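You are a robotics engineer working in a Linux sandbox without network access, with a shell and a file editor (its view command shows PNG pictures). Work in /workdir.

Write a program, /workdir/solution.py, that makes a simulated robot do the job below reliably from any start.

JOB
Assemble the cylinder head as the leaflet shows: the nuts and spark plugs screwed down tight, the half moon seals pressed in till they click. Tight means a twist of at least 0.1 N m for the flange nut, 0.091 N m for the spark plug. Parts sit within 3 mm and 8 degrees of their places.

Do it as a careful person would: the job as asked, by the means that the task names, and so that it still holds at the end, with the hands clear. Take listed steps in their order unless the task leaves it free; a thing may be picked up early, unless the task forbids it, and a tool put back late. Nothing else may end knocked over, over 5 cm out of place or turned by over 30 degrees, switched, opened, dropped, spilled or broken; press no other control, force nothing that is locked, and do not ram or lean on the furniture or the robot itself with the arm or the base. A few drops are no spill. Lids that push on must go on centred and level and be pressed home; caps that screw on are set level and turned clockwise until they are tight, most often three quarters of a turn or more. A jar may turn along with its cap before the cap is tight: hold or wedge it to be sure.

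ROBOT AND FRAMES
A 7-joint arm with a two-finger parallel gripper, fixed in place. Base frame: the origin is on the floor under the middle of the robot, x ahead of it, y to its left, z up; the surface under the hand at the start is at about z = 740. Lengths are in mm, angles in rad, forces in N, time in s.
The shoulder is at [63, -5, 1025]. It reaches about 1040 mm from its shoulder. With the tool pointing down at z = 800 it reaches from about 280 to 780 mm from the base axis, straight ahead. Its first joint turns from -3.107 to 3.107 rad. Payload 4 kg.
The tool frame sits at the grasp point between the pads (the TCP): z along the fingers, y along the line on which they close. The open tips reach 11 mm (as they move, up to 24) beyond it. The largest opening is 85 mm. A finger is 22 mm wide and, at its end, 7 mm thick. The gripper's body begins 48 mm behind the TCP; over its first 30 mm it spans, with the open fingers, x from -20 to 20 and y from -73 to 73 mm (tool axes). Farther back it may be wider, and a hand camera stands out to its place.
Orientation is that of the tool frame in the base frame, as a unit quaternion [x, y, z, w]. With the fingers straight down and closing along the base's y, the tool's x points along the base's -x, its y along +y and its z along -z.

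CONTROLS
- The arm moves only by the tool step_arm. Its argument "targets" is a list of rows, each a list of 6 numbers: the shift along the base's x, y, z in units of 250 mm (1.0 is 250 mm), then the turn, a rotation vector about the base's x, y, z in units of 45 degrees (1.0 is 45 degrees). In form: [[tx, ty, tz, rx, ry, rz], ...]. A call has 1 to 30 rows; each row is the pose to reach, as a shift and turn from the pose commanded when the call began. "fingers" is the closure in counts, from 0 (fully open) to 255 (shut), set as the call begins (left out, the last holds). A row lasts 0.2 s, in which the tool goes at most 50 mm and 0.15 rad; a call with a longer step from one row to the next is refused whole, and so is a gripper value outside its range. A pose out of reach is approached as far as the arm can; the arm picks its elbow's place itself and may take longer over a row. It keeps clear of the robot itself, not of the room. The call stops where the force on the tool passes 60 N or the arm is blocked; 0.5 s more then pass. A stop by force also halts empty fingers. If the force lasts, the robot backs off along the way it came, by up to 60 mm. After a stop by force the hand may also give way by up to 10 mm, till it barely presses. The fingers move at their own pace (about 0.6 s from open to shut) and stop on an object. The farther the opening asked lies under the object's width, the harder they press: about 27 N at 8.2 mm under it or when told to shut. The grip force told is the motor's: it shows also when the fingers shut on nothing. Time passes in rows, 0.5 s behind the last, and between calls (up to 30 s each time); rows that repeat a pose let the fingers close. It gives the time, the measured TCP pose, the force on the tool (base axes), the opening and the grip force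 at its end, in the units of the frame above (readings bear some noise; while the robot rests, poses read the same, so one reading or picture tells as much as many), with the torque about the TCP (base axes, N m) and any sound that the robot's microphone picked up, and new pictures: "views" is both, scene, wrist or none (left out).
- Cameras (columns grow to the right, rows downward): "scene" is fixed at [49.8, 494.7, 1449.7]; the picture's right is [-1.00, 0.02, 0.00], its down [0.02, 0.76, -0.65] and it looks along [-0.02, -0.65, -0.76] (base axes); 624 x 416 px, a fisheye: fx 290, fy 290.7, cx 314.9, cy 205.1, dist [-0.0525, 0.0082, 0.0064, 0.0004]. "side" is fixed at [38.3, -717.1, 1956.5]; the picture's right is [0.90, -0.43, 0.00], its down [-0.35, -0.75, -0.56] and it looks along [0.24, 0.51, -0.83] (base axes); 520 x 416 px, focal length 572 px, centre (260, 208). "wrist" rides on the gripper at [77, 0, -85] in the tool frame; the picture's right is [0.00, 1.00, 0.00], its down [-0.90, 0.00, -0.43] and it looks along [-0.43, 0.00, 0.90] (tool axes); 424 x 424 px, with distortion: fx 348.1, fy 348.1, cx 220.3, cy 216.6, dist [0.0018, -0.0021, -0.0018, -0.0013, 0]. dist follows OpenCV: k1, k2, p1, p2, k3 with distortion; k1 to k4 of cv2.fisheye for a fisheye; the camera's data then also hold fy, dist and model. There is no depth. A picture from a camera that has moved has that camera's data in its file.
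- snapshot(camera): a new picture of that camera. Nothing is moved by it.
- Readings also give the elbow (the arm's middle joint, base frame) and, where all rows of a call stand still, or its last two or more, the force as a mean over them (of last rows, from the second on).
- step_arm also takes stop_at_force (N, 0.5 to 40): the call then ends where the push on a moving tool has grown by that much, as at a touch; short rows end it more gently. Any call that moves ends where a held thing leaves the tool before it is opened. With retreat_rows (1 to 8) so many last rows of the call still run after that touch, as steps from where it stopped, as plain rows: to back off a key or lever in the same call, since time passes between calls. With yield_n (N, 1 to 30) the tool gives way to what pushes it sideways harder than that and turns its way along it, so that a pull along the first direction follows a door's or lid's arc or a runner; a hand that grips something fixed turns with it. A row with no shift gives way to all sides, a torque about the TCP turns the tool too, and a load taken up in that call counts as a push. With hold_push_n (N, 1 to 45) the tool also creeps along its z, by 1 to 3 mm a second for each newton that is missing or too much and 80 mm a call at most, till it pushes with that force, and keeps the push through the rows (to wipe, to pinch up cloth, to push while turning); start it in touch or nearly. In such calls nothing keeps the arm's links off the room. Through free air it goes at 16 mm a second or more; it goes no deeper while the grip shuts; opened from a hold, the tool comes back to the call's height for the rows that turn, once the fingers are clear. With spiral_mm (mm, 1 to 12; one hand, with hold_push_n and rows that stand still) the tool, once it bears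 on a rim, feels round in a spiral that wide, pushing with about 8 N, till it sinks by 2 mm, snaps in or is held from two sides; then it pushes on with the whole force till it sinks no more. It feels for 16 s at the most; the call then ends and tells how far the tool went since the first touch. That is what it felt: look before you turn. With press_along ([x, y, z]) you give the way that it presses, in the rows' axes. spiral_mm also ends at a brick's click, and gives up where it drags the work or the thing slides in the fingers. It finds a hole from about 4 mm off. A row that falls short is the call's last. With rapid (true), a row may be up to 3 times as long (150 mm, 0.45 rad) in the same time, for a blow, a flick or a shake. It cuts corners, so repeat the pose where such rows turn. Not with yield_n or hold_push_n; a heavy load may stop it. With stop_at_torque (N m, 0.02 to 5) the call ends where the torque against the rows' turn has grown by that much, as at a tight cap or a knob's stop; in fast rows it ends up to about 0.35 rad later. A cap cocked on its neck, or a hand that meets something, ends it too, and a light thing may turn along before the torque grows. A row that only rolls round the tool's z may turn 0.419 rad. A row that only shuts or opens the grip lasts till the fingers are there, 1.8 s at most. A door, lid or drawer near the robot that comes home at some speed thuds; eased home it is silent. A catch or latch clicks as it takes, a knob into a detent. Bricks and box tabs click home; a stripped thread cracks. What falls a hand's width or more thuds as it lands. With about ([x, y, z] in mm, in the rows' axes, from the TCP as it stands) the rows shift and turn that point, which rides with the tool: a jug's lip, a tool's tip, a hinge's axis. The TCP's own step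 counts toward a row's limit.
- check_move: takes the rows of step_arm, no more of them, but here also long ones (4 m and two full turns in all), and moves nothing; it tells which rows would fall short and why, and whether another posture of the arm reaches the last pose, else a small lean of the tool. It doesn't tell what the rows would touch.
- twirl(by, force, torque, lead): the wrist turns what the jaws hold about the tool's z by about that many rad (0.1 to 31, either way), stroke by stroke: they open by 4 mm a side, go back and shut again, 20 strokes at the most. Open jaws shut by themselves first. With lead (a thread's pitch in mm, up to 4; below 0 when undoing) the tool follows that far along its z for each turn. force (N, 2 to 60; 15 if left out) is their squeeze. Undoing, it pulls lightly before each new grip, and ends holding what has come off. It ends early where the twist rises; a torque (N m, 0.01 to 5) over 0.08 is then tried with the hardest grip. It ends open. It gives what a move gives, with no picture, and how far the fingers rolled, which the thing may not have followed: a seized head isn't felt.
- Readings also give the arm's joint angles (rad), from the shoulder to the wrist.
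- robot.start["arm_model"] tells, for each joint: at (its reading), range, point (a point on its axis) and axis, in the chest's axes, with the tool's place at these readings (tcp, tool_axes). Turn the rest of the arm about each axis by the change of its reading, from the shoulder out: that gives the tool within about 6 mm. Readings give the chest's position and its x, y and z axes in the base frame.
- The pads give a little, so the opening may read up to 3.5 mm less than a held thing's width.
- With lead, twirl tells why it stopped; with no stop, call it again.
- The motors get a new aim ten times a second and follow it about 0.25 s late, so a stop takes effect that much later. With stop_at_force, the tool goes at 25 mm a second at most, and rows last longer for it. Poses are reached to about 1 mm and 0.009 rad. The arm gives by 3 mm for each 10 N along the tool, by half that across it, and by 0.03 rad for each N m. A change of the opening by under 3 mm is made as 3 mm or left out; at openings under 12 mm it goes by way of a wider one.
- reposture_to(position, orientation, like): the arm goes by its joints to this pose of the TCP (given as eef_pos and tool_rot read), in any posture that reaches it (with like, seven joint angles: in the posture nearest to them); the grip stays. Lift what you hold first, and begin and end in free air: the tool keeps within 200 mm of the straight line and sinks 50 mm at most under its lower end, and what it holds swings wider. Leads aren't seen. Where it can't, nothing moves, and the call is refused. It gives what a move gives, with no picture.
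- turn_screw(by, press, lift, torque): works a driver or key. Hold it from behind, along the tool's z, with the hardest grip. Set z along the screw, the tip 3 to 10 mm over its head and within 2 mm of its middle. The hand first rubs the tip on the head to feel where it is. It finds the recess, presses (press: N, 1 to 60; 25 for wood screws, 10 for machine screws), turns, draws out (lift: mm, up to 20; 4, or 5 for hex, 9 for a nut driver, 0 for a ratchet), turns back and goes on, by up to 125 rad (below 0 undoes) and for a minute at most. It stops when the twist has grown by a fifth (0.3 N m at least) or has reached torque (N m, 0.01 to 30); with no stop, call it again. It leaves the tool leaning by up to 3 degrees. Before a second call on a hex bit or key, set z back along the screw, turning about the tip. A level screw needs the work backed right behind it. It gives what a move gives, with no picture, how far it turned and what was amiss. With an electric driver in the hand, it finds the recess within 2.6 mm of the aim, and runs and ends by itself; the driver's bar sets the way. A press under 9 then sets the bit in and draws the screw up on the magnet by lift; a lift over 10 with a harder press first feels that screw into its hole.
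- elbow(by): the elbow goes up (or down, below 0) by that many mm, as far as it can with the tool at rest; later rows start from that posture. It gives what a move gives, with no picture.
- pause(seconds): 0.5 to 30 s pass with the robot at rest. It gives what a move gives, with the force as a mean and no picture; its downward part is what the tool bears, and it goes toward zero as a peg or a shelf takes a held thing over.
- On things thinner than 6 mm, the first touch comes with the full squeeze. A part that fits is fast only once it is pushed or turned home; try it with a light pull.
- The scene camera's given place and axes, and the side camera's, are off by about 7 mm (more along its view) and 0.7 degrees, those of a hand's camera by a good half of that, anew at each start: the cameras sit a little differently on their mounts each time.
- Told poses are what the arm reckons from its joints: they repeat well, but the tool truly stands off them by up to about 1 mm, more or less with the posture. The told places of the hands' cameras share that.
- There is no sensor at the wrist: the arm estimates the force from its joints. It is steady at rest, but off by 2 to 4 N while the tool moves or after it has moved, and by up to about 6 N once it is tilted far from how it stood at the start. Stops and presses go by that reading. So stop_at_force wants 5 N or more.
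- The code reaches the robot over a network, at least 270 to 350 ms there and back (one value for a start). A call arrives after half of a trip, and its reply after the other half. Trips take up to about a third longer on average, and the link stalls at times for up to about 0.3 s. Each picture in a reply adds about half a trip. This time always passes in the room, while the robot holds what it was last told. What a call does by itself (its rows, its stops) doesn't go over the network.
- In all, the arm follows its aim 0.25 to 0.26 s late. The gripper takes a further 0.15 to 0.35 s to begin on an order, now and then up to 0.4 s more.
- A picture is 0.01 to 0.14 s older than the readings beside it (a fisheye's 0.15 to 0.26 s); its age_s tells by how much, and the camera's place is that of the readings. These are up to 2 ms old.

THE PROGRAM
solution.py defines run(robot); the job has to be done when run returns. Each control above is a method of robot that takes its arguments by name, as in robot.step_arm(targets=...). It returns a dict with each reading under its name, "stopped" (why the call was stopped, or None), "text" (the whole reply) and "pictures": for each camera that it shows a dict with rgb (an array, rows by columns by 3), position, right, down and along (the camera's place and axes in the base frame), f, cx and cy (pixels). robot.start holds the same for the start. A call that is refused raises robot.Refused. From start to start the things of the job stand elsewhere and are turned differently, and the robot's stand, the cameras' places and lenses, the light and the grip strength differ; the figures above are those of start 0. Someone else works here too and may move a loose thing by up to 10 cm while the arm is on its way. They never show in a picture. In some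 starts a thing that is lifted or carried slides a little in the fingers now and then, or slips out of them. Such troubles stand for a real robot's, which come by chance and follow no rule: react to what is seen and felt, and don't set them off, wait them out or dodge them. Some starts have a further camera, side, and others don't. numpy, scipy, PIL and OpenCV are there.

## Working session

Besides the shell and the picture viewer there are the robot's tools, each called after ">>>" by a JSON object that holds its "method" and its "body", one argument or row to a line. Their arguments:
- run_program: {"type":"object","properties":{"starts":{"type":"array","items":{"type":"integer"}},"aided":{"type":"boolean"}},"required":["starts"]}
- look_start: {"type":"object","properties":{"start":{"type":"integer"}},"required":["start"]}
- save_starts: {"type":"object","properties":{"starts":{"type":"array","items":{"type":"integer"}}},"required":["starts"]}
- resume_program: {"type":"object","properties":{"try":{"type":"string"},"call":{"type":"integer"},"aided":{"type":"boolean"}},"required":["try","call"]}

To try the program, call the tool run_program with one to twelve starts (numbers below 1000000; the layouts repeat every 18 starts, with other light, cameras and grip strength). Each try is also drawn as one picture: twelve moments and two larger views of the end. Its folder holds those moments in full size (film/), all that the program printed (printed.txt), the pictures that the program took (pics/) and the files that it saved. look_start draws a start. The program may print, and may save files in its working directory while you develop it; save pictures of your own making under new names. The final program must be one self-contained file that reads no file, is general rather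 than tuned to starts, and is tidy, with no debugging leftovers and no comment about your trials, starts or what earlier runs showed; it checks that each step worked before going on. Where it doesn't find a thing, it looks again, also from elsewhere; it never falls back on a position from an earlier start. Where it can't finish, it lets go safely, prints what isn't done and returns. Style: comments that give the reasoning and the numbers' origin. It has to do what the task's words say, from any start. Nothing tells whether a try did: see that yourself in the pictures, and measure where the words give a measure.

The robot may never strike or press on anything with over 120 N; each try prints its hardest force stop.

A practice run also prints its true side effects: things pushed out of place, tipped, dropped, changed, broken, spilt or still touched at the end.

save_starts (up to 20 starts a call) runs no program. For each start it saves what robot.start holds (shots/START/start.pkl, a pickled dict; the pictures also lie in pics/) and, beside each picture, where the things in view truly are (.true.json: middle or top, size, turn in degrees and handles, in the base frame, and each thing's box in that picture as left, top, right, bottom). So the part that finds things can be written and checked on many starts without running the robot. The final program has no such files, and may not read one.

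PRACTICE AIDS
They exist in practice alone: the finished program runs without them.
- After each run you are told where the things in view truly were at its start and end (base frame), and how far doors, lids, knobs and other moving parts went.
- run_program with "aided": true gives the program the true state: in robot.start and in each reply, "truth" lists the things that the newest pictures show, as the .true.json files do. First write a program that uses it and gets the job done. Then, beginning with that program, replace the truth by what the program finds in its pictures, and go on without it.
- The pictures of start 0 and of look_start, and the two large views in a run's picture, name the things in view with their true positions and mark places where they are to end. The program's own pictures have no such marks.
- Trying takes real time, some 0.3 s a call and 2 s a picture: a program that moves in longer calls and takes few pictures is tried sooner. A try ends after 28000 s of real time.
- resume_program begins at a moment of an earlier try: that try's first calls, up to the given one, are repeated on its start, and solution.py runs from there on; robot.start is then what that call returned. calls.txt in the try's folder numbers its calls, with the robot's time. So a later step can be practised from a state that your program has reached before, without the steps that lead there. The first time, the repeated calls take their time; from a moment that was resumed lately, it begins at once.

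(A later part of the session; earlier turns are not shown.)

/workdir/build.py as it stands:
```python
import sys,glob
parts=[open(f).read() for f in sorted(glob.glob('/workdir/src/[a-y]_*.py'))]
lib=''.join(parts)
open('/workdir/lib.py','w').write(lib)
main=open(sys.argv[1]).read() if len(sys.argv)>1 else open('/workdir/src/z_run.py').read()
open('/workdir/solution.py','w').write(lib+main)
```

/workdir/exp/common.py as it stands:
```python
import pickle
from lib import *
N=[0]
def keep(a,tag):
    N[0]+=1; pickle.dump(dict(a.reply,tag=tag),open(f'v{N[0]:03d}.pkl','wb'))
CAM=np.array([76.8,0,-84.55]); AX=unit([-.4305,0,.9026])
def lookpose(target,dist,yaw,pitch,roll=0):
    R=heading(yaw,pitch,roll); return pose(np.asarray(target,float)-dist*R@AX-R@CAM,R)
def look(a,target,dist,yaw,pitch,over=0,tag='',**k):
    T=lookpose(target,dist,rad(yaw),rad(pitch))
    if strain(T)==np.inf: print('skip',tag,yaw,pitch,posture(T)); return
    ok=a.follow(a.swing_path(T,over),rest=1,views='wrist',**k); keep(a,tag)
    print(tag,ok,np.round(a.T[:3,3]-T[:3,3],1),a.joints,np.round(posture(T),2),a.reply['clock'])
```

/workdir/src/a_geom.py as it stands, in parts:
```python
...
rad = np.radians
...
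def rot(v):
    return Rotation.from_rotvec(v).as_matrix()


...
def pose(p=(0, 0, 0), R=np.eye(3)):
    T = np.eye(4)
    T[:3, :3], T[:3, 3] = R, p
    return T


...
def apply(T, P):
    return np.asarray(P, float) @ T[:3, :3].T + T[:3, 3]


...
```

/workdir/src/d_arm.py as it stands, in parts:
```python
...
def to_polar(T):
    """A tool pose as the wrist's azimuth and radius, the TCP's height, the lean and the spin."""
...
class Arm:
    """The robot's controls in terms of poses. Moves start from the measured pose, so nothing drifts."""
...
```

View /workdir/tmp/a.png

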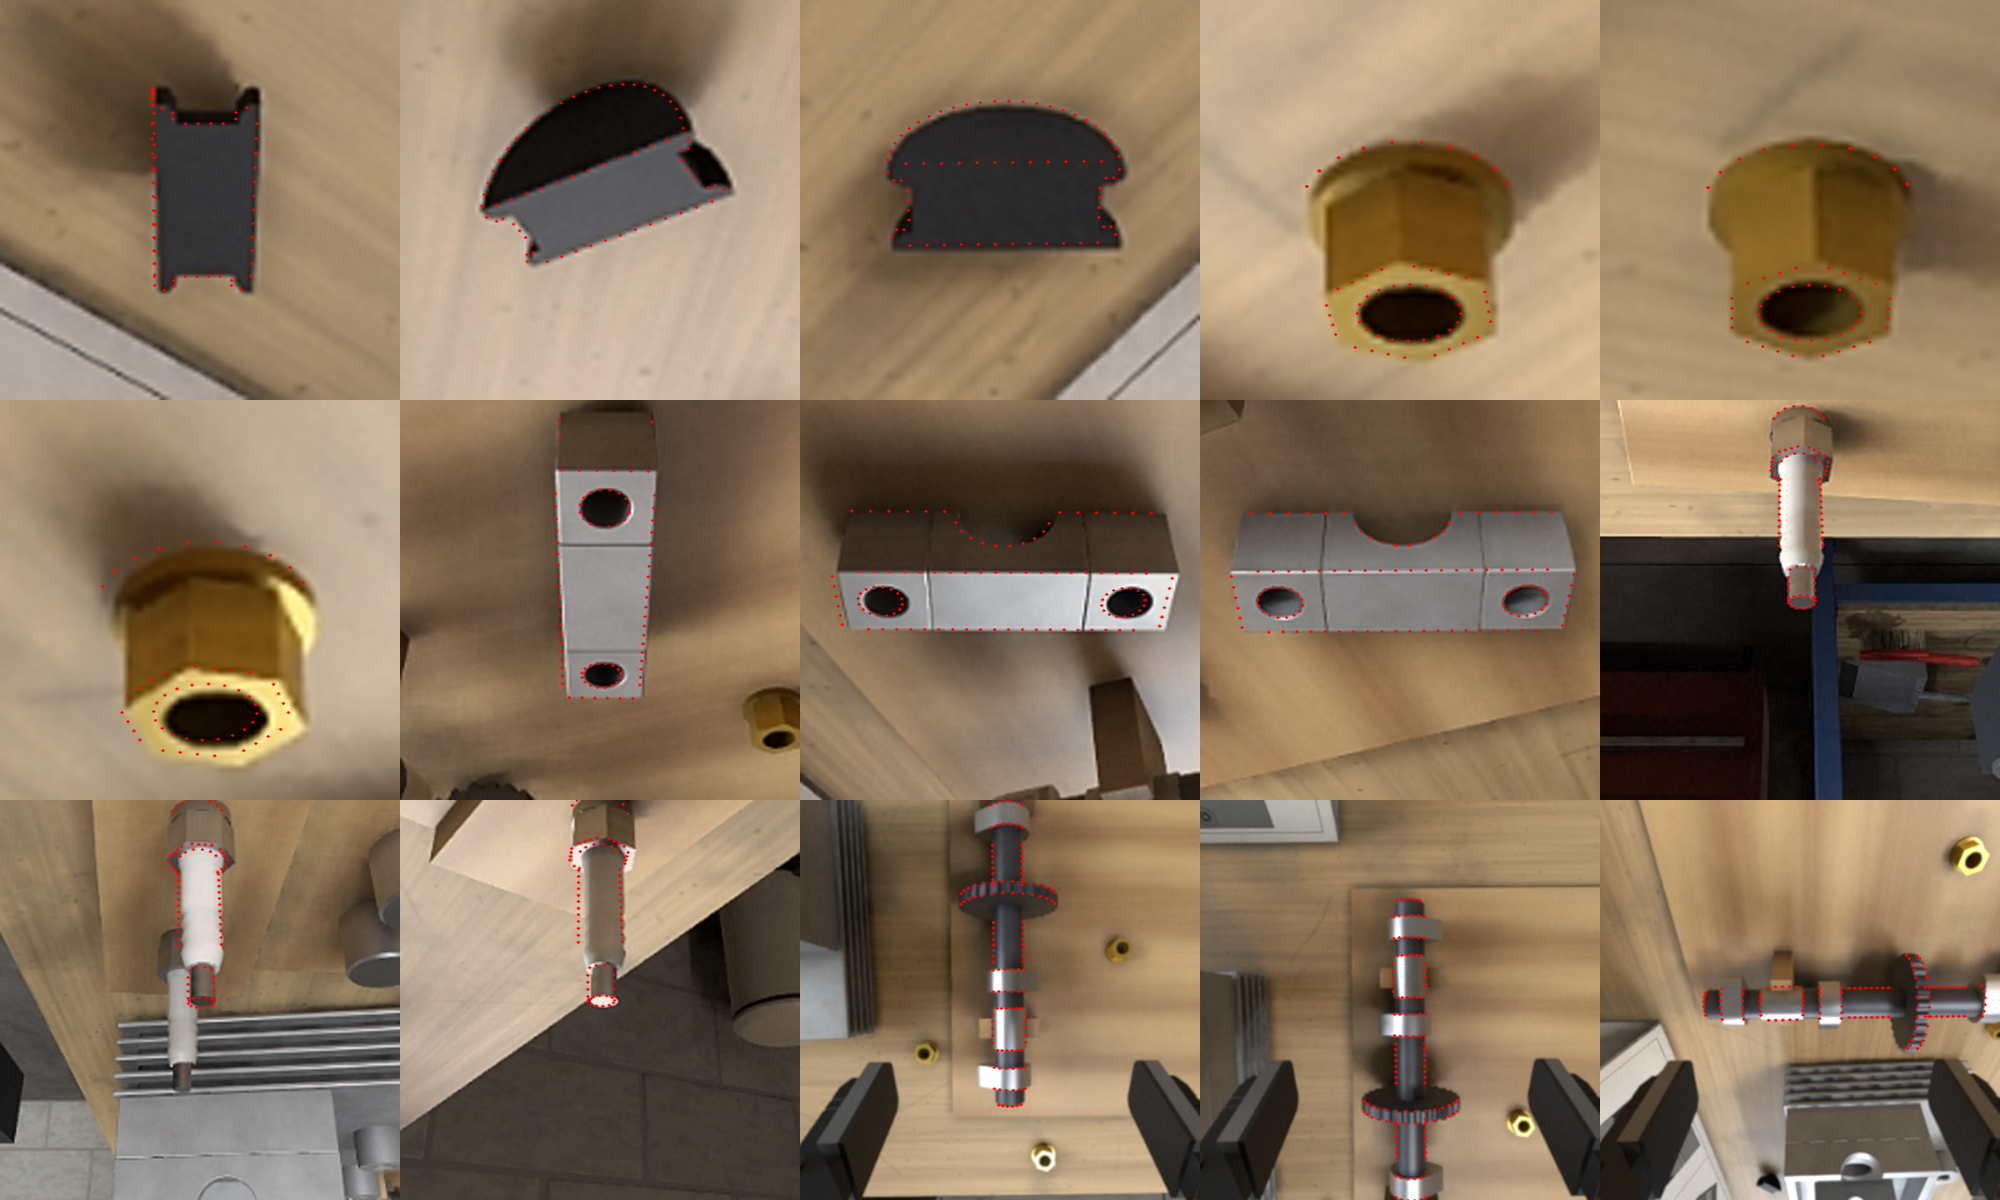

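```bash
cd /workdir
cat > exp/e2.py <<'E'

import sys; sys.path[:0]=['/workdir','/workdir/exp']
from common import *
def run(robot):
    a=Arm(robot); keep(a,'start')
    h=[t for t in robot.start['truth'] if t['name']=='cylinder head'][0]
    H=pose([*h['centre'][:2],740],rot(Z*rad(h['yaw']))); haz=np.degrees(np.arctan2(H[1,3],H[0,3]-60))
    az0=np.degrees(to_polar(a.T)[0]); s=1 if az0>0 else -1
    P=lambda az,r:[60+r*np.cos(rad(az)),r*np.sin(rad(az)),740]
    for az in np.array([90,54,18,-18,-54,-90])*s: look(a,P(az,370),450,az+180,-10,over=1060,tag='ring1')
    for az in haz-np.array([56,28,0,-28,-56])*s: look(a,P(az,670),440,az+180,-24,over=1060,tag='ring2')
    left=np.sign(H[:2,0]@[-np.sin(rad(haz)),np.cos(rad(haz))])
    for x,dy,p in ((60,100,0),(70,0,-18),(-70,0,8),(-60,-100,0)):
        look(a,apply(H,[x*left*s,0,85]),290,haz+180+dy*s,p,over=0,tag='cal')
E
python3 build.py exp/e2.py
```

```text
(no output)
```

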